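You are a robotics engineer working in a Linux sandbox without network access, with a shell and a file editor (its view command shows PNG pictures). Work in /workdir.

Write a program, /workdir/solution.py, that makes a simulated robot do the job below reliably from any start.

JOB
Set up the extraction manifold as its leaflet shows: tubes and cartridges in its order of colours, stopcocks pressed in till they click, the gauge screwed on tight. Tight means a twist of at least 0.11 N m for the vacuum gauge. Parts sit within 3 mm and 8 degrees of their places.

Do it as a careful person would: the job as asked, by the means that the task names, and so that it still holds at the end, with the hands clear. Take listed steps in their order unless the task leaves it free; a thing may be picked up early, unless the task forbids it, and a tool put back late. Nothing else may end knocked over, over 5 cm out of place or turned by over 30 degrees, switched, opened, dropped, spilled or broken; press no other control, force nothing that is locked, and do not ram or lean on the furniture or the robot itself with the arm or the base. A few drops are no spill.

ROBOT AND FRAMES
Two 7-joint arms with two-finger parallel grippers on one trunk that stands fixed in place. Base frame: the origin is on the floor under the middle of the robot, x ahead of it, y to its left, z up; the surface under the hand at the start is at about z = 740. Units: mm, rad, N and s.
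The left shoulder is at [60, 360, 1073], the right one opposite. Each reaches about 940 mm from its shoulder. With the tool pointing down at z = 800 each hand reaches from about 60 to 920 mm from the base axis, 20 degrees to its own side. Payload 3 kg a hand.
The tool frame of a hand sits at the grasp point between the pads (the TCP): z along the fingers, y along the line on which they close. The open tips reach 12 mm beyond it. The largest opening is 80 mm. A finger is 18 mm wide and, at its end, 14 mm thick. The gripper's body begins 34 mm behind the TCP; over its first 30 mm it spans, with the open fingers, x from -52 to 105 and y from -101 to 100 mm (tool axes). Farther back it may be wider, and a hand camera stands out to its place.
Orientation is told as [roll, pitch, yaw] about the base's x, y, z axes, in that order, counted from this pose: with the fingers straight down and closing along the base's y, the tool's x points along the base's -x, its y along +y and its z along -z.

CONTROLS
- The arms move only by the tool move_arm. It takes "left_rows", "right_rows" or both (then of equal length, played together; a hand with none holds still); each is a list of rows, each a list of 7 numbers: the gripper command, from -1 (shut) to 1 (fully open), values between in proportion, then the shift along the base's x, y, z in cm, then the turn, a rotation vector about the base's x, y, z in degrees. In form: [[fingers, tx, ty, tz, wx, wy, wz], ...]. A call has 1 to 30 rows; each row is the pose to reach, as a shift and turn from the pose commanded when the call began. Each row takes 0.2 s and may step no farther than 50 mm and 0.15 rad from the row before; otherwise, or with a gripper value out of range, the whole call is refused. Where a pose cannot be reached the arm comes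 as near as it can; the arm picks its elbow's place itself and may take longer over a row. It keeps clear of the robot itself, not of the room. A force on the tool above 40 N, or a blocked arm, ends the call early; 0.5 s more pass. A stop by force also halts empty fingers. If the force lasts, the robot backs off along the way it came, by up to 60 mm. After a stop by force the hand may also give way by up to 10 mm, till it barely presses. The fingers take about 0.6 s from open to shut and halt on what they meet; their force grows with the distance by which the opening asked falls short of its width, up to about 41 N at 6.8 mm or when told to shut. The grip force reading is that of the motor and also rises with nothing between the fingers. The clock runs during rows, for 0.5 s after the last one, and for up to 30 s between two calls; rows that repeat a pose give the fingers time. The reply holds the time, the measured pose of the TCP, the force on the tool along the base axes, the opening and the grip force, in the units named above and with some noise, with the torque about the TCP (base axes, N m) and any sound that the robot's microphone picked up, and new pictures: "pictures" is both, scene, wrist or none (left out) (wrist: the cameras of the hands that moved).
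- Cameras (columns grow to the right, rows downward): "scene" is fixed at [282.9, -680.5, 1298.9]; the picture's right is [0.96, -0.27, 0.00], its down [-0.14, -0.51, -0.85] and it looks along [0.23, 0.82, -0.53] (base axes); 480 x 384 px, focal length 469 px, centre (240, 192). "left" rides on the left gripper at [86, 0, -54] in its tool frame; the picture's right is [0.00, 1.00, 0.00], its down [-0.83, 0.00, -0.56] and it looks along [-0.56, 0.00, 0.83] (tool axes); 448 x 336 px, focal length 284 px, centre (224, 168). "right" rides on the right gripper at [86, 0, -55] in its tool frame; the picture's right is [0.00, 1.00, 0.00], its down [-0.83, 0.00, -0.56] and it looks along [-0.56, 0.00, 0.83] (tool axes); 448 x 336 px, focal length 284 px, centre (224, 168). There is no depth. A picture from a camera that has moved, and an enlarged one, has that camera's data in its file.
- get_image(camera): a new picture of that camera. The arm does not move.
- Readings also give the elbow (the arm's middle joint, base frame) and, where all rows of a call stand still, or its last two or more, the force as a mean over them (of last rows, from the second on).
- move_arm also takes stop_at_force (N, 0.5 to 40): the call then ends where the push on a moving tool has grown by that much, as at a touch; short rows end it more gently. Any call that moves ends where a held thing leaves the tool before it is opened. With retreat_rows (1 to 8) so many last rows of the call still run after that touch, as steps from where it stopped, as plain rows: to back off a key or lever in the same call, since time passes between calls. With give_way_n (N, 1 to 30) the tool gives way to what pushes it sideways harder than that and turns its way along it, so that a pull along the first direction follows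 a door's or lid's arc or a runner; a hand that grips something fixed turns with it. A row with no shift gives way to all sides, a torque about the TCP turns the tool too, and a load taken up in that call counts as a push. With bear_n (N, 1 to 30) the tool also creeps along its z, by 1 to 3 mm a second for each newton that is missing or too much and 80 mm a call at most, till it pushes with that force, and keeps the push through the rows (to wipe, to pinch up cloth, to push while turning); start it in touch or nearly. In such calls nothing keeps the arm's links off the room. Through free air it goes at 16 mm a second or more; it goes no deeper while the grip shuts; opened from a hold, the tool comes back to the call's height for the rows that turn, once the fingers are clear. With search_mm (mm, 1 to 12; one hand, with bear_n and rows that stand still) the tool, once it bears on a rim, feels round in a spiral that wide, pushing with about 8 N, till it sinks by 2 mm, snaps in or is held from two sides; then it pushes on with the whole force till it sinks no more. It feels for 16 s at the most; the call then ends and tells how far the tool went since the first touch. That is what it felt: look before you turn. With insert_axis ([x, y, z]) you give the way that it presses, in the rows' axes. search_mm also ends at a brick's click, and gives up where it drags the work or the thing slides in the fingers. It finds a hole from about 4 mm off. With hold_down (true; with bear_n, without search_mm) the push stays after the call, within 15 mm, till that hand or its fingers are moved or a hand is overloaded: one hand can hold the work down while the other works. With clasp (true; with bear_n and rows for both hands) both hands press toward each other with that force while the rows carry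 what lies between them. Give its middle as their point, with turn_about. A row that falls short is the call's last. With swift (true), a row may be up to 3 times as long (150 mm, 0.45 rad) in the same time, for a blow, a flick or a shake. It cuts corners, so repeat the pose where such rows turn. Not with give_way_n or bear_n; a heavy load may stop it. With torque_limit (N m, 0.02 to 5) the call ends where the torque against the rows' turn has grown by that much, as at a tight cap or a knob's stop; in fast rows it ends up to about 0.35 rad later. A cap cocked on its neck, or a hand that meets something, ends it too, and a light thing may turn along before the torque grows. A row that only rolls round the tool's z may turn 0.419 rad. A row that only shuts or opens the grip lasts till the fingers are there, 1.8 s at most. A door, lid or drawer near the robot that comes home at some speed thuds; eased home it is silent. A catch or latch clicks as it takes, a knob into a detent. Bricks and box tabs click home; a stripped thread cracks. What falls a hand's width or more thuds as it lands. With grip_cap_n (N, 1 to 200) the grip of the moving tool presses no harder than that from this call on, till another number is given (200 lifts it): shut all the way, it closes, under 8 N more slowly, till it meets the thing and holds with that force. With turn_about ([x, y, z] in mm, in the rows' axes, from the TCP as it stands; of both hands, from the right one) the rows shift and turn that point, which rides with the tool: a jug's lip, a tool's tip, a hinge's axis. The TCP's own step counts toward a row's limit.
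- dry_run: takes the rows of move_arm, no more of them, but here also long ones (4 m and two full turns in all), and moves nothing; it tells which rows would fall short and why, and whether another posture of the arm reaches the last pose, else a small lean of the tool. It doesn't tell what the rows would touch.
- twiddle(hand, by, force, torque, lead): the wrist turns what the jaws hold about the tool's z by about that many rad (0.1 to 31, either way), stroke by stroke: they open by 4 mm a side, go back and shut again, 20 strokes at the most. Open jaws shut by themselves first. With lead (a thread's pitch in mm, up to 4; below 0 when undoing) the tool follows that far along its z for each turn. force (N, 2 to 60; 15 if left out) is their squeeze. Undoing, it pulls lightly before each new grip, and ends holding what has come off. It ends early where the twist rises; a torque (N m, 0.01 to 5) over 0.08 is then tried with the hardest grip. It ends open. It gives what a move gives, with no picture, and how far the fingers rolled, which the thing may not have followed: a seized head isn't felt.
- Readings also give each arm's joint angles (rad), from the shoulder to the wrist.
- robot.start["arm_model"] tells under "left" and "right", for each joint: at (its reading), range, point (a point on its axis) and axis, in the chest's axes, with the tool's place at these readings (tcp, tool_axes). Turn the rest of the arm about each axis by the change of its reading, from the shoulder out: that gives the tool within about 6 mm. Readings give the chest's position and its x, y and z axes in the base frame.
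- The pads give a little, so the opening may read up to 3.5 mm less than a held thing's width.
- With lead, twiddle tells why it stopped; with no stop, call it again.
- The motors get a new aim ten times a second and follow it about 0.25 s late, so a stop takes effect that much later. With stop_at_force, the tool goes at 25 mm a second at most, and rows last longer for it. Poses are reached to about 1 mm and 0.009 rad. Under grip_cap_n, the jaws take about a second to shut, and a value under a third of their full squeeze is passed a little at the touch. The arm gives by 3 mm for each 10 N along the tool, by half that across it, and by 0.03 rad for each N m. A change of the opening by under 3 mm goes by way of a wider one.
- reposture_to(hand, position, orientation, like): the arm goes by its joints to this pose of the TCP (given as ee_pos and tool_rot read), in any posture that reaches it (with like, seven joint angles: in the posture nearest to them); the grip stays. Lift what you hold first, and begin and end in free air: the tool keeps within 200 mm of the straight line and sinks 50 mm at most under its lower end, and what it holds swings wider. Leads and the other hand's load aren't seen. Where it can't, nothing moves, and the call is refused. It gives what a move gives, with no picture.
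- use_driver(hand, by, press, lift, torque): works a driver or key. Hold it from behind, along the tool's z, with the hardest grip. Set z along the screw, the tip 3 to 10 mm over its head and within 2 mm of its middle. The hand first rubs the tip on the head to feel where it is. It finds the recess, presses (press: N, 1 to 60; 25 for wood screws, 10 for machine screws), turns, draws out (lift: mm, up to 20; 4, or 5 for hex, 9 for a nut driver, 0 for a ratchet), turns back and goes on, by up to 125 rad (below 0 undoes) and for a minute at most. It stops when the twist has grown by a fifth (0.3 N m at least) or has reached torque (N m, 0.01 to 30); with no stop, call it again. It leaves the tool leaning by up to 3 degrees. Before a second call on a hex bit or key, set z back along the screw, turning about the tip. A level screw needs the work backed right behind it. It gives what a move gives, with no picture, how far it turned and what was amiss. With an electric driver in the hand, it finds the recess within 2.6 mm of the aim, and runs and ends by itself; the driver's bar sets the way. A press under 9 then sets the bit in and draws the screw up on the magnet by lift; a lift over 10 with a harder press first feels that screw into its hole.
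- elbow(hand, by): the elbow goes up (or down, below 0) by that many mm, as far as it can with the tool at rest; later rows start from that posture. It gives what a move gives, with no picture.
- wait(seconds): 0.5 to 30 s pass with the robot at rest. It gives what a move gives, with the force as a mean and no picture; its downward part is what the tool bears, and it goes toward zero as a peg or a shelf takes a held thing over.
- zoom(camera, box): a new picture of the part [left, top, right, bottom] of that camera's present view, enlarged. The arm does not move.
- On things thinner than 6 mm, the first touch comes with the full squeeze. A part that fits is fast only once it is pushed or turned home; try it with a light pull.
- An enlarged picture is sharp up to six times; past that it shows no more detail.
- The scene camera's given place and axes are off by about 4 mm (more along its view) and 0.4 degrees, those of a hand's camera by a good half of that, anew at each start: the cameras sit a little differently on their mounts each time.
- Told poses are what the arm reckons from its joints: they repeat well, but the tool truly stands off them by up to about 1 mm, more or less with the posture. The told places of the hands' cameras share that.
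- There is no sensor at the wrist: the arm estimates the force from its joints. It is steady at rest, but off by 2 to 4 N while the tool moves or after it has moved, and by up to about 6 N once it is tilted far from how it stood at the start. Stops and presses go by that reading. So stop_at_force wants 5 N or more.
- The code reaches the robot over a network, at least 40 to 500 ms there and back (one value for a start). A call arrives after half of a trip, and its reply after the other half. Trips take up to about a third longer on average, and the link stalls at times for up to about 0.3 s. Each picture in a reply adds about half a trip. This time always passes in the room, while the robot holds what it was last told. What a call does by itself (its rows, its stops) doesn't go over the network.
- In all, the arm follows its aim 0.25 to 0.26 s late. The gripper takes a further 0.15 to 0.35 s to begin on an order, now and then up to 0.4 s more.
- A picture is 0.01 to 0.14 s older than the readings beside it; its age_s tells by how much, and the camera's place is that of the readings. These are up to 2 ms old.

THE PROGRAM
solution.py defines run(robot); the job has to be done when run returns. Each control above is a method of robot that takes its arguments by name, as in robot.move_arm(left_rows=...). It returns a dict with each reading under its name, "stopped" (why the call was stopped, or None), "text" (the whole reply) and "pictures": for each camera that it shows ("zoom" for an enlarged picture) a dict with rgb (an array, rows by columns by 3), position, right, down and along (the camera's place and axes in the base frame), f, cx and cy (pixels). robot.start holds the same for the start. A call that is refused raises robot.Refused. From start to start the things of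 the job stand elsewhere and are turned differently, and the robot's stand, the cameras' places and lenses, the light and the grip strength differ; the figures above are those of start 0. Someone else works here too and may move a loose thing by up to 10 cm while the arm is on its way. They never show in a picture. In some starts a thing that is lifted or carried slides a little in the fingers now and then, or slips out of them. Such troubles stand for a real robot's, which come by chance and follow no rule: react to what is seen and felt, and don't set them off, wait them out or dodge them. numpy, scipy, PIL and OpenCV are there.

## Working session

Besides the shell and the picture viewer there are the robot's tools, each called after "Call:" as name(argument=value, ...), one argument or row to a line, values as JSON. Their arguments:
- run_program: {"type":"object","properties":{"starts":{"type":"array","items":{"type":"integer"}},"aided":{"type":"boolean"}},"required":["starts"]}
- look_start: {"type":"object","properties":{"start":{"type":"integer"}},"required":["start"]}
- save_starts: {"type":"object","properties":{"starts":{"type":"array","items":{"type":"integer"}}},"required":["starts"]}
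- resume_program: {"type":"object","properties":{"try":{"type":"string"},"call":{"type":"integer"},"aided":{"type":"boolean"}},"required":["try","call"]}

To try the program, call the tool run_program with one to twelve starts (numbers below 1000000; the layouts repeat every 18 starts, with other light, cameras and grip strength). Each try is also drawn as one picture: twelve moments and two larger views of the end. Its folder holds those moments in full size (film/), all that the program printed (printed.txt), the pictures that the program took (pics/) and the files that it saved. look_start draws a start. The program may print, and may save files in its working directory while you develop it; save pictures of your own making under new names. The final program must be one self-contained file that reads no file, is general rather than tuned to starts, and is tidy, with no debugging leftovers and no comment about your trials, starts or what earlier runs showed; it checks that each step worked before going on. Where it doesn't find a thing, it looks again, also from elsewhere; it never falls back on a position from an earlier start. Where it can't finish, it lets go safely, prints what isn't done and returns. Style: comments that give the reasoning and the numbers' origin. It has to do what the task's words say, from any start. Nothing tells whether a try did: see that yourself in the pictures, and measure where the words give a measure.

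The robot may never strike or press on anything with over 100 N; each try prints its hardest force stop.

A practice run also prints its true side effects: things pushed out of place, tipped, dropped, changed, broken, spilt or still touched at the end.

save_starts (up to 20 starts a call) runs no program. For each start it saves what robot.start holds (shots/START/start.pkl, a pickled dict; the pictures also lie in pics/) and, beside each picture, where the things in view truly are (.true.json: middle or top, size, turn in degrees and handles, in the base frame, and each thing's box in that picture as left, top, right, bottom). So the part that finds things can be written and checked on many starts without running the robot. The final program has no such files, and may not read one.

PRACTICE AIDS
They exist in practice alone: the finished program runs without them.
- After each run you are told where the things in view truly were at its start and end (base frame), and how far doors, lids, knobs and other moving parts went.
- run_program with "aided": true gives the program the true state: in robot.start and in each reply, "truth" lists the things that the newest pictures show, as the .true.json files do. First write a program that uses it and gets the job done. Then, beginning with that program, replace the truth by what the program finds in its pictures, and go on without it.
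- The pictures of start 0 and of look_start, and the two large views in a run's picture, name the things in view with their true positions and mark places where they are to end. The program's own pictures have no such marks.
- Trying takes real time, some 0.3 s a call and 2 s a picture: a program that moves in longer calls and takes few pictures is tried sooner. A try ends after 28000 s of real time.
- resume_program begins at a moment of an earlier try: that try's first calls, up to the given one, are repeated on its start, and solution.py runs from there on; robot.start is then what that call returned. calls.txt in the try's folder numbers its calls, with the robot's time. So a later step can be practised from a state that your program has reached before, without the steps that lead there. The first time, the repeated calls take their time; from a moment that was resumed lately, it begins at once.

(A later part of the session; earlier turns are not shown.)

```bash
cd /workdir && cat src/i_job.py
```

```text
# --------------------------------------------------------------------------------------------------
# The job, in the leaflet's order
# --------------------------------------------------------------------------------------------------

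TRIES = 5               # of each step
# Costs of plans. A plain grasp with room to spare costs 2; one with only 1.5 mm beside the fingers, 5 more.
EASY, SHIFTING = 6.0, 4.0


class Job:
    def __init__(self, robot):
        self.robot, self.bench = robot, Bench()
        self.mover = Mover(robot, self.bench)
        self.eyes = Eyes(self.bench, self.mover)
        self.hands = Hands(self.bench, self.mover, self.eyes)
        self.tight = False

    def attempt(self, step, *arguments):
        for again in range(TRIES):
            try:
                if again:
                    self.hands.recover()
                return step(*arguments)
            except Exception as trouble:            # a refused call or a failed fit is a trouble like any other
                print(f'Trouble: {trouble}.')
        raise Trouble(f'it went wrong {TRIES} times over')

    def do(self):
        """Goes through the leaflet's steps, and once more through those that the last look finds undone."""
        bench = self.bench
        self.eyes.survey()
        self.attempt(self.sink_carrier)
        for colour, y in zip(bench.order, PLACES):
            self.attempt(self.stand_tube, next(tube for tube in bench.tubes if tube.colour == colour), y)
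        self.clear_round_tank()
        self.attempt(self.close_lid)
        # The inner ports come first, while the hand can still get at them past the outer ones.
        inner_first = sorted(zip(bench.order, PLACES), key=lambda pair: abs(pair[1]))
        for _ in range(2):
            for colour, y in inner_first:
                if not self.stopcock_at(y):
                    self.attempt(self.press_stopcock, y)
            for colour, y in inner_first:
                cartridge = next(part for part in bench.cartridges if part.colour == colour)
                if not cartridge.placed:
                    self.attempt(self.plug_cartridge, cartridge, y)
            self.attempt(self.click_again)
            if not bench.gauge.placed:
                self.attempt(self.set_gauge)
                self.attempt(self.tighten_gauge)
            self.review()
            if not self.undone():
                break

    def sink_carrier(self):
        """It is held by its 14 mm post, and stands 11 mm up in the tank."""
        carrier, tank = self.bench.carrier, self.bench.tank
        self.eyes.find(carrier)
        self.eyes.inspect(tank)
        seat = Seat(spun(tank.T @ pose(11 * Z), 180), TANK_TOP - 11)
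        arm, place = self.hands.pick(carrier, seat)
        self.hands.put(arm, place, seat, 110)

    def stand_tube(self, tube, y):
        """Only when they close across the tank do the fingers pass its rim. They let go 3 mm short."""
        carrier, hands = self.bench.carrier, self.hands
        self.eyes.find(tube)
        if not tube.upright:
            self.rack_tube(tube, BLOCK_PLACES)
        y *= np.sign(carrier.T[:3, 1] @ self.bench.tank.T[:3, 1])
        seat = Seat(spun(carrier.T @ pose((0, y, 3.6)), 180), TANK_TOP - 14.6, 3)
        if hands.plan(tube, seat).cost > EASY:
            self.rack_tube(tube, BLOCK_PLACES[:1])
        hands.put(*hands.pick(tube, seat), seat)

    def rack_tube(self, tube, holes):
        """Stands a tube in the empty block: one that has fallen, or one that the other hand must take over."""
        tray = self.bench.tray.T
        seat = Seat([spun(tray @ pose(hole), 15) for hole in holes], 30, force=10)
        self.hands.put(*self.fetch([tube], seat), seat)
        tube.T, tube.placed = pose(tube.T[:3, 3], tray[:3, :3]), False

    def shift_cost(self, part, room=None):
        return self.hands.plan(part, room=room).cost

    def hemmed_in(self):
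        """The parts that would be hard to get at beside the built-up manifold. The hand is at ease 150 mm from it."""
        bench = self.bench
        later = bench.room([bench.tank, bench.lid, *bench.mounted(), *bench.scattered()], finished=True)
        return [part for part in bench.scattered()
                if from_tank(bench.home, part.middle) < 150 and self.shift_cost(part, later) > EASY]

    def clear_round_tank(self):
        """Shifts those parts now, while the tank can still be gripped by its wall and drawn away from them."""
        bench = self.bench
        self.eyes.look_for(bench.parts)
        try:
            for _ in bench.scattered():
                parts = self.hemmed_in()
                if not parts:
                    break
                self.attempt(self.free, min(parts, key=self.shift_cost))
        finally:
            if apart(bench.tank.T, bench.home) > 12:
                self.hands.recover()
                self.attempt(self.move_tank, bench.home)

    def make_room(self, part):
        """Moves the tank as far from a part as the hand needs: on the tray, and clear of racks and leaflet."""
        bench, tank = self.bench, self.bench.tank
        places = np.array([bench.home @ pose((x, y, 0)) for x in range(-140, 61, 10) for y in range(-60, 231, 10)])
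        bare = bench.room([tank, *bench.parts])
        tools = [places @ pose((-WALL, 0, 118), about(Z, yaw) @ DOWN) for yaw in (90, 270)]
        costs = np.min([strain(arm, tool, bare) for arm in self.mover.arms for tool in tools], 0)
        costs += np.linalg.norm((places - tank.T)[:, :3, 3], axis=1) / 30
        for other, where in self.in_way(places).items():
            costs[where] += self.shift_cost(other) if other in (bench.lid, *bench.scattered()) else np.inf
        distances = np.array([from_tank(place, part.middle) for place in places])
        best, least = None, self.shift_cost(part, Room(bare.solids + tank.solids(), bare.floors))
        for distance in (70, 100, 130, 170):
            k = np.where(distances > distance, costs, np.inf).argmin()
            if distances[k] > distance and costs[k] < np.inf:
                room = Room(bare.solids + [solid.at(places[k]) for solid in tank.bulk], bare.floors)
                cost = self.shift_cost(part, room) + costs[k] / 5
                best, least = (places[k], cost) if cost < least else (best, least)
        if best is not None:
            self.move_tank(best)

    def in_way(self, places):
        """The loose parts that are in the tank's way to any of these places, and to which of them."""
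        tank = self.bench.tank
        hits = {part: swept(tank.solids(), (places - tank.T)[:, :3, 3], carry(part.T, part.skin))
                for part in self.bench.parts if part.T is not None and not part.placed}
        return {part: where for part, where in hits.items() if where.any()}

    def move_tank(self, place):
        """Moves the tank with all that is in it, after clearing its way."""
        bench = self.bench
        bench.berth = place
        for part in sorted(self.in_way(place[None]), key=self.shift_cost):
            self.hands.shift(part)
        bench.berth = bench.home
        self.attempt(self.hands.drag, place)

    def free(self, part, seat=None):
        """Shifts a part to a clear spot, and before it what keeps the hand from it: other parts, or the tank."""
        bench = self.bench
        self.eyes.find(part)
        movable = not bench.lid.placed
        for _ in range(4):
            cost = self.shift_cost(part)
            if cost < EASY:
                break
            near = {other: self.shift_cost(other) for other in bench.scattered()
                    if other is not part and np.linalg.norm(other.middle - part.middle) < 130}
            near = {other: effort for other, effort in near.items() if effort < 2 * EASY}
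            if near and self.shift_cost(part, bench.room([part, *near])) + 2 < cost:
                self.hands.shift(min(near, key=lambda other: near[other] + np.linalg.norm(other.middle - part.middle) / 50
                                     + min(self.shift_cost(part, bench.room([part, other])), 30)))
            elif movable and self.shift_cost(part, bench.room([part, *near, bench.tank, *bench.mounted()])) + 2 < cost:
                self.make_room(part)
                movable = False
            else:
                break
        self.hands.shift(part, seat)

    def fetch(self, parts, seat):
        """Picks up the handiest of these lying parts so that it can be stood on the seat."""
        hands = self.hands
        costs = [hands.plan(part, seat).cost for part in parts]
        part = parts[int(np.argmin(costs))]
        if min(costs) > EASY + 2:
            shifts = [self.shift_cost(part) for part in parts]
            if min(costs) == np.inf or min(costs) > min(shifts) + SHIFTING:
                part = parts[int(np.argmin(shifts))]
                self.free(part, seat)
        return hands.pick(part, seat)

    def close_lid(self):
        lid, tank = self.bench.lid, self.bench.tank
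        self.eyes.find(lid)
        seat = Seat(spun(tank.T @ pose((TANK_TOP - PLUG) * Z), 180), PLUG, force=10)
        arm, place = self.hands.pick(lid, seat)
        self.hands.insert(arm, place, seat)
        self.hands.let_go(arm)
        self.hands.check(lid, place)

    def port(self, y):
        """Where a stopcock sits at this y of the tank, with its handle to the front as the leaflet shows."""
        lid, front = self.bench.lid.T, self.bench.tank.T[:3, 0]
        return lid @ pose(R=about(Z, 0 if lid[:3, 0] @ front > 0 else 180)) @ pose((0, y, LID_TOP), about(Z, 180))

    def stopcock_at(self, y):
        return next((part for part in self.bench.stopcocks
                     if part.placed and np.linalg.norm((part.T - self.port(y))[:3, 3]) < 10), None)

    def unclicked(self):
        """How many of the stopcocks in the lid have, by ear, not clicked in or come loose again."""
        return sum(part.placed for part in self.bench.stopcocks) - sum(arm.clicks for arm in self.mover.arms)

    def press_stopcock(self, y):
        """Stands a stopcock loosely in an outer port, takes it anew from above, and presses it home.

        Once it has clicked it no longer turns, and the way it lay decides where its handle points in
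        the first grasp. Let go 4 mm short, it drops into the port without a click.
        """
        bench, hands = self.bench, self.hands
        loose = [part for part in bench.stopcocks if not part.placed]
        self.eyes.look_for(loose)
        loose = [part for part in loose if part.T is not None]
        if not loose:
            raise Trouble('no loose stopcock is to be seen')
        stopcock = next((part for part in loose if part.upright), None)
        if not stopcock:
            outer = [self.port(end) for end in ((y,) if abs(y) == PLACES[0] else (PLACES[0], PLACES[-1]))]
            seat = Seat([spun(port, 15) for port in outer], 8.8, 4, 13)
            arm, place = self.fetch(loose, seat)
            stopcock = arm.load
            hands.insert(arm, place, seat)
            hands.let_go(arm)
            stopcock.T = shifted(place, Z)
        seat = Seat(self.port(y), 8.8, force=13)
        arm, place = hands.pick(stopcock, seat)
        clicks = arm.clicks
        hands.insert(arm, place, seat)
        if arm.clicks == clicks:
            hands.lower(arm, shifted(stopcock.T, -6 * Z), 20, 1.5)
        hands.let_go(arm)
        hands.check(stopcock, place, arm)
        if self.unclicked() > 0:
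            hands.press(carry(stopcock.T, 25 * Z))

    def plug_cartridge(self, cartridge, y):
        """Its tip goes 10 mm into the stopcock, till its shoulder bears."""
        self.eyes.find(cartridge)
        stopcock = self.stopcock_at(y)
        seat = Seat(spun(stopcock.T @ pose(25 * Z), 15), 9.8, force=14, socket=stopcock)
        self.hands.put(*self.fetch([cartridge], seat), seat)

    def click_again(self):
        """A push from the side can pop a stopcock out of its catch; one on its cartridge clicks it back in."""
        for cartridge in self.bench.cartridges:
            if self.unclicked() > 0:
                self.hands.press(carry(cartridge.T, 66 * Z))

    def set_gauge(self):
        """Its neck drops 6 mm over the valve's stud before the thread takes."""
        gauge = self.bench.gauge
        self.eyes.find(gauge)
        seat = Seat(spun(self.bench.tank.T @ pose((0, -143, 76)), 15), 6)
        arm, place = self.fetch([gauge], seat)
        self.hands.put(arm, place, seat)

    def tighten_gauge(self):
        """Turns it 40 degrees at a time, which is all that the hand can swing beside the tank.

        The thread is 4 turns long. The pads slip at 0.3 N m, so 0.2 leaves a margin on either side.
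        """
        gauge, room = self.bench.gauge, self.bench.room([self.bench.gauge])
        # The two ends of a stroke, with the camera away from the tank.
        ends = poses(carry(gauge.T, 34 * Z), self.bench.tank.T[:3, :3] @ turned('Z', (110, 70)) @ DOWN)
        arm = min(self.mover.arms, key=lambda hand: strain(hand, ends, room).sum())
        self.mover.travel(arm, shifted(ends[0], 50 * Z), 50)
        if arm.move(ends[0], step=5, stop_at_force=10):
            raise Trouble('the fingers met something on their way down to the gauge')
        stops = 0
        for stroke in range(60):
            arm.move(shifted(ends[0], -min(stroke / 9, 4) * Z), opening=48)
            arm.note(self.robot.twiddle(hand=arm.name, by=0.7, force=15, torque=0.2, lead=1))
            stops = stops + 1 if 'rose to the torque' in (arm.reply['stopped'] or '') else 0
            if stops == 2:          # a second stroke confirms that it was the gauge that resisted
                break
        arm.move(shifted(arm.tool, 60 * Z), step=15, opening=50)
        self.tight = stops == 2
        if not self.tight:
            raise Trouble('the gauge does not come tight')

    def review(self):
        """Looks at the manifold from the front, for parts that later work has knocked off or raised."""
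        bench = self.bench
        arm = self.mover.vantage(carry(bench.tank.T, 180 * Z), 280, unit((0.85, 0, -0.5)))
        for part in (*bench.stopcocks, *bench.cartridges):
            try:
                self.eyes.inspect(part, arm)
            except Trouble as trouble:
                print(f'Trouble: {trouble}.')
        for part in bench.cartridges:
            if part.placed and part.T[2, 3] > self.port(0)[2, 3] + 25 + 2.5:
                self.hands.press(carry(part.T, 66 * Z))

    def undone(self):
        return ([part.name for part in self.bench.parts if not part.placed]
                + ['clicking every stopcock in'] * (self.unclicked() > 0) + ['tightening the gauge'] * (not self.tight))

    def withdraw(self):
        for arm in self.mover.arms:
            try:
                if arm.load:
                    self.hands.set_down(arm, shifted(arm.load.source, Z))
                self.mover.park(arm)
            except (Trouble, self.robot.Refused) as trouble:
                print(f'Trouble: {trouble}.')


def run(robot):
    job = Job(robot)
    try:
        job.do()
    except Exception as trouble:
        print(f'Stopping: {trouble}.')
    job.withdraw()
    print(f'Not done: {", ".join(job.undone())}.' if job.undone() else 'The manifold is set up.')
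```

```bash
cd /workdir && cat src/a_geometry.py src/c_things.py && cat devlog.py && cat sim.py
```

```text
import itertools
import re

import cv2
import numpy as np
from scipy.ndimage import maximum_filter1d
from scipy.spatial.transform import Rotation

# --------------------------------------------------------------------------------------------------
# Geometry. A pose is a 4 x 4 matrix; lengths are in mm, angles in degrees unless a name says rad.
# --------------------------------------------------------------------------------------------------

X, Y, Z = np.eye(3)
DOWN = np.diag([-1.0, 1.0, -1.0])       # the tool's axes when roll, pitch and yaw read zero


def unit(v):
    v = np.asarray(v, float)
    return v / np.maximum(np.linalg.norm(v, axis=-1, keepdims=True), 1e-12)


def about(axis, degrees):
    return Rotation.from_rotvec(unit(axis) * np.radians(degrees)).as_matrix()


def rotvec(R):
    return Rotation.from_matrix(R).as_rotvec()


def pose(p=(0, 0, 0), R=None):
    T = np.eye(4)
    T[:3, 3] = p
    if R is not None:
        T[:3, :3] = R
    return T


def inverse(T):
    return pose(-T[:3, :3].T @ T[:3, 3], T[:3, :3].T)


def carry(T, points):
    return np.asarray(points, float) @ T[:3, :3].T + T[:3, 3]


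def shifted(T, shift):
    return pose(T[:3, 3] + shift, T[:3, :3])


def apart(A, B):
    """How far two poses are from each other, in mm; a degree counts as 2 mm."""
    turn = np.degrees(np.linalg.norm(rotvec(A[:3, :3] @ B[:3, :3].T)))
    return max(np.linalg.norm(A[:3, 3] - B[:3, 3]), 2 * turn)


def axes(z, x):
    """Right-handed axes with this z, and with x as near to the given one as can be."""
    z = unit(z)
    y = unit(np.cross(z, x))
    return np.column_stack([np.cross(y, z), y, z])


def heading(v):
    return np.degrees(np.arctan2(v[1], v[0]))


def angle(a, b):
    return np.degrees(np.arccos(np.clip(unit(a) @ unit(b), -1, 1)))


def wrapped(degrees, period=360):
    return (degrees + period / 2) % period - period / 2


class Solid:
    """A box, or (if round) a cylinder along its own z."""

    def __init__(self, T, half, round_=False):
        self.T, self.half, self.round = T, np.asarray(half, float), round_

    def at(self, T):
        return Solid(T @ self.T, self.half, self.round)

    def distance(self, points):
        """Signed distance of the points from the surface."""
        q = np.abs((points - self.T[:3, 3]) @ self.T[:3, :3])
        if self.round:
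            d = np.stack([np.hypot(q[..., 0], q[..., 1]) - self.half[0], q[..., 2] - self.half[2]], -1)
        else:
            d = q - self.half
        return np.sqrt((np.maximum(d, 0) ** 2).sum(-1)) + np.minimum(d.max(-1), 0)

    def grown(self, margin):
        return Solid(self.T, np.maximum(self.half + margin, 0.01), self.round)

    def span(self, starts, ways):
        """At which multiples of their ways lines enter and leave the solid; a miss leaves first."""
        o, d = (starts - self.T[:3, 3]) @ self.T[:3, :3], ways @ self.T[:3, :3]
        d = np.where(np.abs(d) < 1e-6, 1e-6, d)
        a, b = (-self.half - o) / d, (self.half - o) / d
        enter, leave = np.minimum(a, b).max(-1), np.maximum(a, b).min(-1)
        if self.round:
            dd, od, oo = ((u[..., :2] * v[..., :2]).sum(-1) for u, v in ((d, d), (o, d), (o, o)))
            root = np.sqrt(np.maximum(od ** 2 - dd * (oo - self.half[0] ** 2), 0))
            enter, leave = np.maximum(enter, (-od - root) / dd), np.minimum(leave, (-od + root) / dd)
        return enter, leave

    def hides(self, eye, points):
        enter, leave = self.span(eye, points - eye)
        return (enter < leave) & (enter < 1) & (leave > 0)

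    def skin(self, step):
        """Points on the surface, at most `step` apart."""
        ticks = [np.linspace(-h, h, int(np.ceil(2 * h / step)) + 1) for h in self.half]
        if self.round:
            r = self.half[0]
            t = np.linspace(0, 2 * np.pi, max(8, int(np.ceil(2 * np.pi * r / step))), endpoint=False)
            points = [(r * np.cos(a), r * np.sin(a), z) for a in t for z in ticks[2]]
            points += [(0, 0, -self.half[2]), (0, 0, self.half[2])]
        else:
            points = np.array(list(itertools.product(*ticks)))
            points = points[(np.abs(points) > self.half - 1e-6).any(1)]
        return carry(self.T, points)


def box(x, y, z):
    """The box that spans these three ranges."""
    spans = np.array([x, y, z], float)
    return Solid(pose(spans.mean(1)), np.abs(spans[:, 1] - spans[:, 0]) / 2)


def rod(start, end, radius):
    start, end = np.asarray(start, float), np.asarray(end, float)
    way = unit(end - start)
    R = axes(way, X if abs(way[0]) < 0.9 else Y)
    return Solid(pose((start + end) / 2, R), (radius, radius, np.linalg.norm(end - start) / 2), True)


def riding(poses, points):
    """The same points carried by each of the poses: poses by points by 3."""
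    return points @ poses[:, :3, :3].transpose(0, 2, 1) + poses[:, None, :3, 3]


class Relief:
    """How high the solids stand over each square mm of the table.

    The hand comes down on things from straight above, so whatever is over the relief is also free
    all the way up.
    """
    CORNER, SIZE = np.array([0, -1000]), np.array([1200, 2000])

    def __init__(self, solids, floor):
        self.heights = np.full(self.SIZE, floor, np.float32)
        for solid in solids:
            corners = carry(solid.T, solid.half * list(itertools.product((-1, 1), repeat=3)))
            (x0, y0), (x1, y1) = self.cells(corners.min(0)), self.cells(corners.max(0)) + 1
            grid = np.moveaxis(np.mgrid[x0:x1, y0:y1, :1], 0, -1)[:, :, 0] + (*self.CORNER + 0.5, 0)
            enter, leave = solid.span(grid, Z)
            patch = self.heights[x0:x1, y0:y1]
            np.maximum(patch, np.where(enter < leave, leave, floor), out=patch)

    def cells(self, points):
        return np.clip((points[..., :2] - self.CORNER).astype(int), 0, self.SIZE - 1)

    def under(self, points):
        cells = self.cells(points)
        return self.heights[cells[..., 0], cells[..., 1]]

    def rise(self, poses, points):
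        """How far each pose would have to rise for the points that ride on it to be clear."""
        poses = np.reshape(poses, (-1, 4, 4))
        lots = (riding(poses[k:k + 200], points) for k in range(0, len(poses), 200))
        return np.concatenate([np.zeros(0)] + [(self.under(lot) - lot[..., 2]).max(1) for lot in lots])


# --------------------------------------------------------------------------------------------------
# The kit's parts, as measured in enlarged pictures. Each stands upright on its own origin; the long
# ones lie along y, with the tank's front toward -x and its valve toward -y.
# --------------------------------------------------------------------------------------------------

TABLE = 740.0                           # as told
TRAY_DEPTH, RIM_HEIGHT = 6.0, 3.0       # the tray's floor over the table, and its rim over the floor
TANK_TOP, WALL = 133.0, 40.5            # its height, and x of the middle of its long walls
PLUG, LID_TOP = 7.0, 19.3               # how deep the lid goes into the tank, and where its ports begin
PLACES = (69.0, 29.0, -29.0, -69.0)     # y of the carrier's holes and the lid's ports, left to right
# The floors of the holes on the tray: in the rack that holds the tubes, and in the empty block before it.
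RACK_PLACES = np.array([(60.0, y - 261, 0) for y in (63, 21, -21, -63)])
BLOCK_PLACES = RACK_PLACES + (-95, 0, 0)
COLOURS = {'red': (0, 1, 0), 'yellow': (0, 0, 1), 'green': (0, -1, 0), 'blue': (0, 0, -1)}     # as changes


def rectangle(x, y, z):
    return [(x[0], y[0], z), (x[1], y[0], z), (x[1], y[1], z), (x[0], y[1], z)]


def make_tray():
    """The tray with its three racks; the origin is on its floor where the tank stands."""
    shape = Shape()
    x, y = (-205, 115), (-358, 342)
    shape.polygon(rectangle(x, y, RIM_HEIGHT / 2), DARK, step=12)
    shape.solids.append(box(x, y, (-TRAY_DEPTH, 0)))
    for k, inward in ((0, 5), (1, -5)):
        shape.solids.append(box((x[k], x[k] + inward), y, (0, RIM_HEIGHT)))
        shape.solids.append(box(x, (y[k], y[k] + inward), (0, RIM_HEIGHT)))
    for middle, half_x, half_y, top in ((60, 16, 79, 26), (-35, 16, 79, 30), (-125, 10, 73, 11)):
        shape.block(box((middle - half_x, middle + half_x), (-261 - half_y, -261 + half_y), (0, top)), BRIGHT, 1, 6)
    for x, y, _ in BLOCK_PLACES:
        shape.circle(np.array([x, y, 30]), 8.7, DARK, 10)
    return shape


def make_tank():
    shape = Shape()
    glass = (0.5, -3, 0)                # a little lighter and greener than what lies behind it; faint, so tripled
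    shape.boxes.append((box((-44, 44), (-98, 98), (2.5, TANK_TOP)), glass, 1.5, 3))
    for x, y in itertools.product((-30, 30), (-80, 80)):
        shape.circle(np.array([x, y, 2.5]), 8, DARK, 16)
    shape.block(box((-11, 11), (-156, -130), (48, 71.5)), COLOURS['yellow'], 1.5)
    return shape


# Glass hides nothing, so the tank's bulk is kept apart from its shape: body, valve, pipe and spout.
TANK_BULK = [box((-44, 44), (-98, 98), (0, TANK_TOP)), box((-11, 11), (-156, -130), (48, 71.5)),
             rod((0, -143, 70), (0, -143, 82), 5), rod((0, -130, 60), (0, -98, 60), 6),
             rod((0, -143, 60), (38, -143, 60), 5)]


# The finished manifold adds the lid, and over it the row of stopcocks and cartridges.
MANIFOLD_BULK = [*TANK_BULK, box((-44, 44), (-98, 98), (0, 146)), box((-17, 11), (-80, 80), (0, 238))]


def make_lid():
    shape = Shape()
    shape.block(box((-44, 44), (-98, 98), (PLUG, LID_TOP)), BRIGHT, 1, 4)
    shape.solids += [box((-37, 37), (-91, 91), (0, PLUG)), box((-21, 21), (-7, 7), (LID_TOP, 43))]
    return shape


def make_carrier():
    shape = Shape()
    shape.block(box((-20, 20), (-88, 88), (50, 56)), BRIGHT, 1, 4)
    shape.block(box((-34, 34), (-88, 88), (0, 3.4)), BRIGHT, 0.5, 4)
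    shape.solids += [box((-7, 7), (-7, 7), (3.4, 112))]
    for y in PLACES:
        shape.circle(np.array([0, y, 56]), 8.9, DARK, 20)
    return shape


def make_gauge():
    shape = Shape()
    shape.solids += [rod(11 * Z, 32 * Z, 20), rod(0 * Z, 11 * Z, 9)]
    shape.circle(32 * Z, 17.5, BRIGHT, 48)
    return shape


def make_tube(colour):
    shape = Shape()
    shape.barrel(54, 97.9, 8.1, COLOURS[colour], (True, False))
    shape.band(97.9, 8.1, -1, COLOURS[colour], 48)
    shape.barrel(97.9, 100, 8, ANY, (False, True), 1)
    shape.barrel(0.7, 54, 8, ANY, (True, False), 3)         # clear glass, which shows faintly
    return shape


def make_stopcock():
    """The origin is at the shoulder over the tip, and the handle points along x."""
    shape = Shape()
    shape.barrel(0, 25, 7, COLOURS['yellow'], step=1)
    shape.barrel(-8.8, 0, 2.2, COLOURS['yellow'], (True, False), 1)
    shape.block(box((5, 16.8), (-2.3, 2.3), (3.1, 9.9)), (-0.3, -1, -0.3), 0.5, 0.6)
    return shape


def make_cartridge(colour):
    """The origin is at the shoulder over the tip."""
    shape = Shape()
    shape.barrel(18, 60, 7.8, COLOURS[colour], (False, False))
    shape.band(18, 7.8, 1, COLOURS[colour])
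    shape.band(60, 7.8, -1, COLOURS[colour])
    shape.barrel(0, 18, 7.75, ANY, (True, False), 1.2)
    shape.barrel(64, 66, 10.5, ANY)
    shape.barrel(-9.8, 0, 2.2, ANY, (True, False), 0.8)
    shape.solids.append(rod(60 * Z, 64 * Z, 7.75))
    return shape


def on_board(u, v):
    """A point of the leaflet, u to the right of its middle and v up its 30 degree slope."""
    u, v = np.broadcast_arrays(u, v)
    return np.stack([0.5 * v, -u, 3 + 0.866 * v], -1)


# Where the leaflet's third picture draws the tubes, from the left to the valve, and a bare patch of its paper.
DRAWN_TUBES = [on_board(u + np.tile((-1, 0, 1), 3), v + np.repeat((-3, 0, 3), 3))
               for u, v in ((23.5, 240), (35, 238), (52, 234), (63.5, 231))]
BARE_PAPER = on_board(np.linspace(10, 80, 8), 184)


def make_leaflet():
    """The origin is on the table under the middle of the board's foot. It is known by its dark prints."""
    shape, face = Shape(), np.array([-0.866, 0, 0.5])
    tank = np.array([(-192, 200), (-192, 236), (-180, 248), (-125, 235), (-125, 199), (-137, 187.5)])
    for corners in (tank, tank + (100.5, 0), tank + (201, 0), [(-195, 277), (124, 277), (124, 296), (-195, 296)],
                    [(8, 15), (147, 15), (147, 77), (8, 77)],
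                    [(-138, 27), (-138, 58), (-128, 66), (-78, 57), (-78, 27), (-88, 17)]):
        shape.polygon(on_board(*np.transpose(corners)), DARK, face, 8)
    shape.solids.append(Solid(pose(on_board(0, 151) - 4 * face, axes(on_board(0, 1) - 3 * Z, face)), (3, 212, 153)))
    shape.solids.append(box((20, 160), (-150, 150), (0, 30)))       # its foot plate
    return shape


TRAY, TANK, LID, CARRIER, GAUGE, STOPCOCK, LEAFLET = (
    make_tray(), make_tank(), make_lid(), make_carrier(), make_gauge(), make_stopcock(), make_leaflet())
TUBES = {colour: make_tube(colour) for colour in COLOURS}
CARTRIDGES = {colour: make_cartridge(colour) for colour in COLOURS}


# How each colour leans on the two colour differences of `tones`.
HUES = {'red': unit((1, 0.5)), 'yellow': unit((0.3, 1)), 'green': unit((-1, 0.15)), 'blue': unit((-0.3, -1)),
        'teal': unit((-1, -0.55))}


def hue(tone, name):
    """How strongly these tones have that colour; nothing if they are over 25 degrees off it."""
    along = tone[..., 1:] @ HUES[name]
    return np.where(along > 0.9 * np.linalg.norm(tone[..., 1:], axis=-1), along, 0)


def colour_order(patches):
    """The colours that four patches of tones show, or None unless each of the four is there once.

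    Labels measure 0.3 to 0.9 and greys under 0.1.
    """
    amounts = np.array([[hue(patch, name).mean() for name in COLOURS] for patch in patches])
    names = [list(COLOURS)[k] for k in amounts.argmax(1)]
    return names if len(set(names)) == 4 and amounts.max(1).min() > 0.1 else None


def spots(view, kind, height, screens):
    """Places at about this height that have the colour of a cartridge's label or of a stopcock."""
    tone = view.tones.copy()
    scale = np.linalg.norm(view.point(view.centre, height) - view.eye) / view.f         # mm a pixel
    if kind == 'stopcock':
        # Its teal handle is small and its beige body pale, so both are taken against their surroundings.
        small = cv2.resize(np.clip(128 + 255 * tone, 0, 255).astype(np.uint8), None, fx=scale / 4, fy=scale / 4)
        tone -= (cv2.resize(cv2.medianBlur(small, 17), tone.shape[1::-1]) - np.float32(128)) / 255
        beige = hue(tone, 'yellow')
        amount, least = 2 * hue(tone, 'teal') + np.where(beige < 0.3, beige, 0), 0.06
    else:
        amount, least = hue(tone, kind), 0.2
    amount = cv2.GaussianBlur((amount * view.clear).astype(np.float32), (0, 0), 5 / scale)
    peaks = (amount > least) & (amount >= cv2.dilate(amount, np.ones((int(22 / scale) | 1,) * 2)))
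    pixels = np.argwhere(peaks)[np.argsort(-amount[peaks]), ::-1] + 0.5
    points = view.point(pixels, height)
    return points[view.shows(points, screens)]


# ---- development only ----
import pickle as _pickle, time as _time, base64 as _b64, traceback as _tb
np.set_printoptions(suppress=True, precision=2, linewidth=220)
class D: drop=(); picks={}; done=(); calls=0; last=0; t=0; truth=[]; pics=0; state=None; skip=(); t0=_time.process_time(); out=None; bench=None
def log(*a):
    if D.out is None: D.out=open('log.txt','w')
    print(f'[{D.calls} {D.t:.0f}s]',*a,file=D.out,flush=True)
def keep(name, *things): _pickle.dump(things, open(name + '.pkl', 'wb'))
def vdump(v): return dict(rgb=v.rgb, f=v.f, cx=v.centre[0], cy=v.centre[1], camera=v.camera, clear=v.clear)
def extra(r): return [l[:110] for l in r['text'].split('\n') if l and not l.startswith(('left', 'right', 'chest', 'time', 'picture', 'zoom', 'stops so', 'hardest', 'fingers rolled', 'strokes'))]
def say(a, what=''):
    log(f"{what} {a.name} p{a.tool[:3,3].round(1)} z{a.tool[:3,2].round(2)} F{a.reply[a.name+'_contact_force']} gap {a.gap} gf {a.reply[a.name+'_grasp_force']}")
class Spy:
    def __init__(s,r): s.r=r; s.start=r.start; s.Refused=r.Refused
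    def __getattr__(s,n):
        def f(*a,**k):
            r=getattr(s.r,n)(*a,**k); D.calls+=1
            if n!='zoom': D.last=D.calls
            if n in('zoom','get_image'): D.pics+=1
            D.t=r.get('time',D.t); D.truth=r.get('truth') or D.truth
            if n not in('zoom','get_image') and extra(r): log('     !',n,extra(r))
            return r
        return f
_C={'stopcock':(5,0,8),'cartridge':(0,0,28),'tank':(0,-29,66),'lid':(0,0,21.5),'carrier':(0,0,56),'gauge':(0,0,16),'tube':(0,0,50)}
def vs(thing,T=None):
    T=thing.T if T is None else T
    if T is None: return 'None'
    c=carry(T,_C[thing.kind]); key={'tube':'collection'}.get(thing.kind,thing.kind); L=[t for t in D.truth if key in t['name']]
    s=f'at {c.round(0)} tilt {angle(T[:3,2],Z):.0f}'
    if L:
        t=min(L,key=lambda t:np.linalg.norm(t['centre']-c)); s+=f" ERR {(c-t['centre']).round(1)} ttilt {t['tilt']}"
        if thing.kind in('tank','lid','carrier'): s+=f" dyaw {wrapped(heading(T[:3,1])-t['yaw'],180):.1f}"
    return s
def wrap(cls,name):
    def deco(g):
        f=getattr(cls,name); setattr(cls,name,lambda self,*a,**k:g(f,self,*a,**k))
    return deco
_fit=fit; _shares=[]
def fit(*a,**k):
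    T,q=_fit(*a,**k); _shares.append(round(q,2)); return T,q
def _views(tag,thing,views,T0):
    keep(f'v{D.calls:04d}_{tag}',thing.kind,thing.colour,T0,thing.T,[vdump(v) for v in views],[(a.white,a.tool,a.grip) for a in D.arms],[(s.T,s.half,s.round) for s in D.bench.room([thing]).solids])
@wrap(Eyes,'measure')
def _(f,self,thing,views,*a):
    T0=thing.T; _shares.clear()
    if not thing.upright: return f(self,thing,views,*a)
    r=f(self,thing,views,*a); _views('measure',thing,views,T0)
    log(f'  measure {thing.name} {_shares} moved {(thing.T-T0)[:3,3].round(1)} {np.degrees(rotvec(thing.T[:3,:3]@T0[:3,:3].T)).round(0)}',vs(thing)); return r
@wrap(Eyes,'locate')
def _(f,self,thing,view,point):
    _shares.clear(); r=f(self,thing,view,point); _views('locate',thing,[view],pose(point)); log(f'  locate {thing.name} {_shares[1::2]} {r} p {point.round(0)}',vs(thing)); return r
@wrap(Eyes,'measure_grip')
def _(f,self,arm,socket=None):
    th=arm.load; T0=th.T; S0=socket and socket.T; _shares.clear(); look=arm.look; V=[]
    arm.look=lambda *a:(V.append(look(*a)),V[-1])[1]
    r=f(self,arm,socket); del arm.look; _views('grip',th,V,T0); R=arm.tool[:3,:3].T
    log(f'  grip {th.name} {_shares} slid {(R@(carry(th.T,th.core)-carry(T0,th.core))).round(1)} {np.degrees(R@rotvec(th.T[:3,:3]@T0[:3,:3].T)).round(0)}',vs(th),f'socket {(socket.T-S0)[:3,3].round(1)} '+vs(socket) if socket else '')
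    return r
@wrap(Hands,'plan')
def _(f,self,thing,seat=None,arm=None,room=None):
    p=f(self,thing,seat,arm,room)
    if arm and p.arm: g=p.grasp; log(f'  grasp {thing.name} {arm.name} cost {p.cost:.1f} toolz {g.tools[0][:3,2].round(2)} w {g.widths[0]:.0f} axis {g.grips[0][:3,2].round(2)} at {g.grips[0][:3,3].round(1)}')
    return p
@wrap(Hands,'take')
def _(f,self,thing,*a,**k):
    log('PICK',thing.name); return f(self,thing,*a,**k)
@wrap(Hands,'pick')
def _(f,self,thing,*a,**k):
    r=f(self,thing,*a,**k); say(r[0],'  holds'); arm=r[0]
    key=thing.kind+('2' if thing.kind=='stopcock' and thing.from_hole else ''); D.picks[key]=D.picks.get(key,0)+1
    for kk,n,dz in D.drop:
        if (kk,n)==(key,D.picks[key]):
            log('TEST DROP',thing.name,dz); arm.move(shifted(arm.tool,(dz-45)*Z),step=12); arm.load=None
            arm.move(arm.tool,opening=arm.gap+7,hold=3); arm.move(shifted(arm.tool,(110-dz)*Z),step=15); arm.load=thing; arm.move(arm.tool,opening=0,hold=4)
    return r
@wrap(Hands,'lower')
def _(f,self,arm,place,force,step):
    th=arm.load; r=f(self,arm,place,force,step); say(arm,f'  lower {th.name} off {(th.T-place)[:3,3].round(1)}'); return r
@wrap(Hands,'shift')
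def _(f,self,part,*a):
    log('SHIFT',part.name); return f(self,part,*a)
@wrap(Arm,'swing')
def _(f,self,*a):
    log('  swing',self.name); return f(self,*a)
_print=print
def print(*a,**k):
    if 'file' not in k and str(a[0]).startswith(('Trouble','Stopping')):
        s=_tb.format_exc().strip(); log('TROUBLE',s.split('\n')[-1] if 'Trouble' in s.split('\n')[-1] else s)
    _print(*a,**k)
@wrap(Hands,'let_go')
def _(f,self,arm,*a):
    if arm.load is None: say(arm,'  dragged')
    return f(self,arm,*a)
def _things(b): return [b.tray,b.leaflet,b.tank,*b.parts]
@wrap(Job,'attempt')
def _(f,self,step,*a):
    b=self.bench; name=step.__name__; key=(name,)+tuple(getattr(x,'colour',x) for x in a if not isinstance(x,(dict,list,np.ndarray)))
    if name in D.skip or key in D.done: return None
    if name not in('move_tank','drag'):
        keep(f'state{D.last:04d}',dict(things=[(t.T,t.last,t.placed) for t in _things(b)],order=b.order,home=b.home,seed=self.hands.seed,done=self.done,
            arms=[(x.mount,x.white,x.opening,x in self.mover.parked,x.clicks) for x in self.mover.arms],calls=D.last))
    log('STEP',*key,*[x[:3,3].round() for x in a if isinstance(x,np.ndarray) and x.ndim==2],f'state{D.last} cpu {_time.process_time()-D.t0:.0f} pics {D.pics}')
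    f(self,step,*a)
    if name in('sink_carrier','stand_tube','close_lid'): self.done[key]=None
@wrap(Job,'clear_round_tank')
def _(f,self):
    if not self.bench.lid.placed and 'cleared' not in self.done: f(self); self.done['cleared']=None
@wrap(Job,'do')
def _(f,self):
    try: f(self)
    except Exception: log(_tb.format_exc()); raise
@wrap(Hands,'press')
def _(f,self,top):
    log('PRESS',top.round()); return f(self,top)
@wrap(Job,'review')
def _(f,self):
    log('REVIEW'); return f(self)
@wrap(Job,'__init__')
def _(f,self,robot):
    if D.state:
        r=robot.get_image(camera='left'); robot.start=dict(robot.start,pictures={'left':r['pictures']['left'],'right':robot.get_image(camera='right')['pictures']['right']})
    f(self,robot); self.done={}; D.bench=self.bench; D.arms=self.mover.arms
    if D.state:
        s=_pickle.loads(_b64.b64decode(D.state))[0]; b=self.bench
        for t,x in zip(_things(b),s['things']): t.T,t.last,t.placed=x
        b.order,b.home,self.hands.seed,self.done=s['order'],s['home'],s['seed'],s['done']; b.berth=b.home; D.calls+=s['calls']; D.done=set(self.done)
        for a,x in zip(self.mover.arms,s['arms']):
            a.mount,a.white,a.opening=x[:3]; a.clicks=x[4]
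            if x[3]: self.mover.parked.add(a)
        self.eyes.survey=lambda:None
_run=run
def run(robot):
    try: _run(Spy(robot))
    except Exception: log(_tb.format_exc()); print(_tb.format_exc()[-700:])
    print(f'robot {D.t:.0f}s cpu {_time.process_time()-D.t0:.0f}s calls {D.calls} pics {D.pics}')
"""Kinematic dry run of the job's planning with perfect sight. usage: sim.py layouts... (>=100: random layout)"""
import sys; sys.path.insert(0,'/workdir')
from dev import *
import traceback
class Rob(FakeRobot):
    class Refused(Exception): pass
    def twiddle(s,**k): return None
S=type('S',(),{})
def move(self,*goals,step=45.,opening=None,hold=0,**o):
    if opening is not None: self.opening=min(opening,80); self.gap=self.opening if opening>0 else S.shut
    last=self.tool; room=None
    for g in goals:
        S.t+=.2*(int(max(np.linalg.norm((g-last)[:3,3])/step,np.linalg.norm(rotvec(g[:3,:3]@last[:3,:3].T))/.135))+1); last=g
        j,m=self.solve([g],self.joints)
        if m[0]<0: j,m=self.solve([g]); S.notes.append(f'IK!{sys._getframe(1).f_code.co_name}{g[:3,3].round()}{g[:3,2].round(1)}' if m[0]<0 else 'ik')
        self.joints=j[0]
    S.t+=.8+.2*hold; self.tool=goals[-1]
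    if self.load: self.load.T=self.tool@self.grip
Arm.move=move
def swing(self,g,j): self.tool,self.joints=g,j; S.notes.append('swing'); S.t+=3
Arm.swing=swing
_glide=Mover.glide
def glide(s,a,g,o=None):
    T=a.tool; r=_glide(s,a,g,o)
    if not r: S.notes.append(f'noroute{a.name[0]}{T[:3,3].round()}{T[:3,2].round(1)}->{g[:3,3].round()}{g[:3,2].round(1)}')
    return r
Mover.glide=glide
pass; Arm.look=lambda s,p=None:None; Hands.lower=(lambda f:lambda s,a,p,force,step:None if force==20 else f(s,a,p,force,step))(Hands.lower)
_note=Arm.note
def note(s,r):
    if r is None: s.reply={'stopped':'rose to the torque'}
    else: _note(s,r)
Arm.note=note
Eyes.survey=lambda s:None; Eyes.measure=lambda s,t,v,a=0:True; Eyes.measure_grip=lambda s,a,b=None:True; Job.unclicked=lambda s:0
def locate(s,part,v,p):
    yaw=heading(part.T[:3,2]); c=list(s.bench.lying_poses(part,p))
    part.T=min(c,key=lambda T:np.linalg.norm(T[:3,:3]-part.T[:3,:3])); return True
Eyes.locate=locate
_plan=Hands.plan
def plan(s,thing,seat=None,arm=None,room=None):
    p=_plan(s,thing,seat,arm,room)
    if arm and p.arm:
        S.shut=p.grasp.shut[0]; stand=thing.slender and not thing.upright and seat
        if thing.kind in('tank','gauge') or p.cost>3 or (thing.slender and not thing.upright): S.notes.append(f"{'~' if seat is None else ''}{thing.kind[0] if thing.slender else thing.kind[:4]}{arm.name[0].upper()}{p.cost:.0f}")
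    return p
Hands.plan=plan
_drag=Hands.drag
def drag(s,p):
    S.notes.append(f'DRAG{(p-S.b.home)[:2,3].round()}'); _drag(s,p)
Hands.drag=drag
_print=print
def print(*a,**k):
    if str(a[0]).startswith('Trouble'):
        fr=traceback.extract_tb(sys.exc_info()[2]); S.notes.append('!!'+str(a[0])[9:]+'<'+'/'.join(f.name for f in fr[1:])+'>'+str([(p.name[:3],*map(int,(p.middle-S.b.tray.T[:3,3])[:2]),round(heading(p.T[:3,2]))) for p in S.b.scattered()]).replace(' ',''))
    else: _print(*a,**k)
def scatter(b,rnd):
    P=b.stopcocks+b.cartridges
    for p in P+[b.gauge]: p.T=None
    while True:
        q=carry(b.tray.T,(rnd.uniform(-225,-60),rnd.uniform(-350,200),0)); q[2]=b.ground(q); b.gauge.T=pose(q)
        if b.level(b.gauge.points()) and min(s.distance(b.gauge.points()).min() for s in b.room([b.gauge]).solids)>5: break
    for p in P:
        while True:
            q=carry(b.tray.T,(rnd.uniform(-235,150),rnd.uniform(-470,110),0)); q[2]=b.ground(q)
            c=list(b.lying_poses(p,q)); p.T=c[rnd.integers(len(c))]
            if min(s.distance(p.points()).min() for s in b.room([p]).solids)>3: break
for i in map(int,sys.argv[1:]):
    b,A,s=fake(i%18); t0=time.time(); job=Job(Rob(s['start'])); S.notes=[]; S.t=0
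    if i>=100: scatter(b,np.random.default_rng(i))
    for x in (job,job.mover,job.eyes,job.hands): x.bench=b
    S.b=b; b.order=list(COLOURS); b.home=b.berth=b.tank.T
    try: job.do(); job.withdraw(); r='ok'
    except Trouble as e: r='FAIL '+str(e)+' '+str([(p.name,(p.middle-b.tray.T[:3,3])[:2].round(),round(heading(p.T[:3,2]))) for p in b.scattered()])
    except Exception: r=traceback.format_exc()
    print(i,b.tray.T[:2,3].round(),r,f'cpu {time.time()-t0:.0f} t {S.t:.0f}',*S.notes,flush=True)
```

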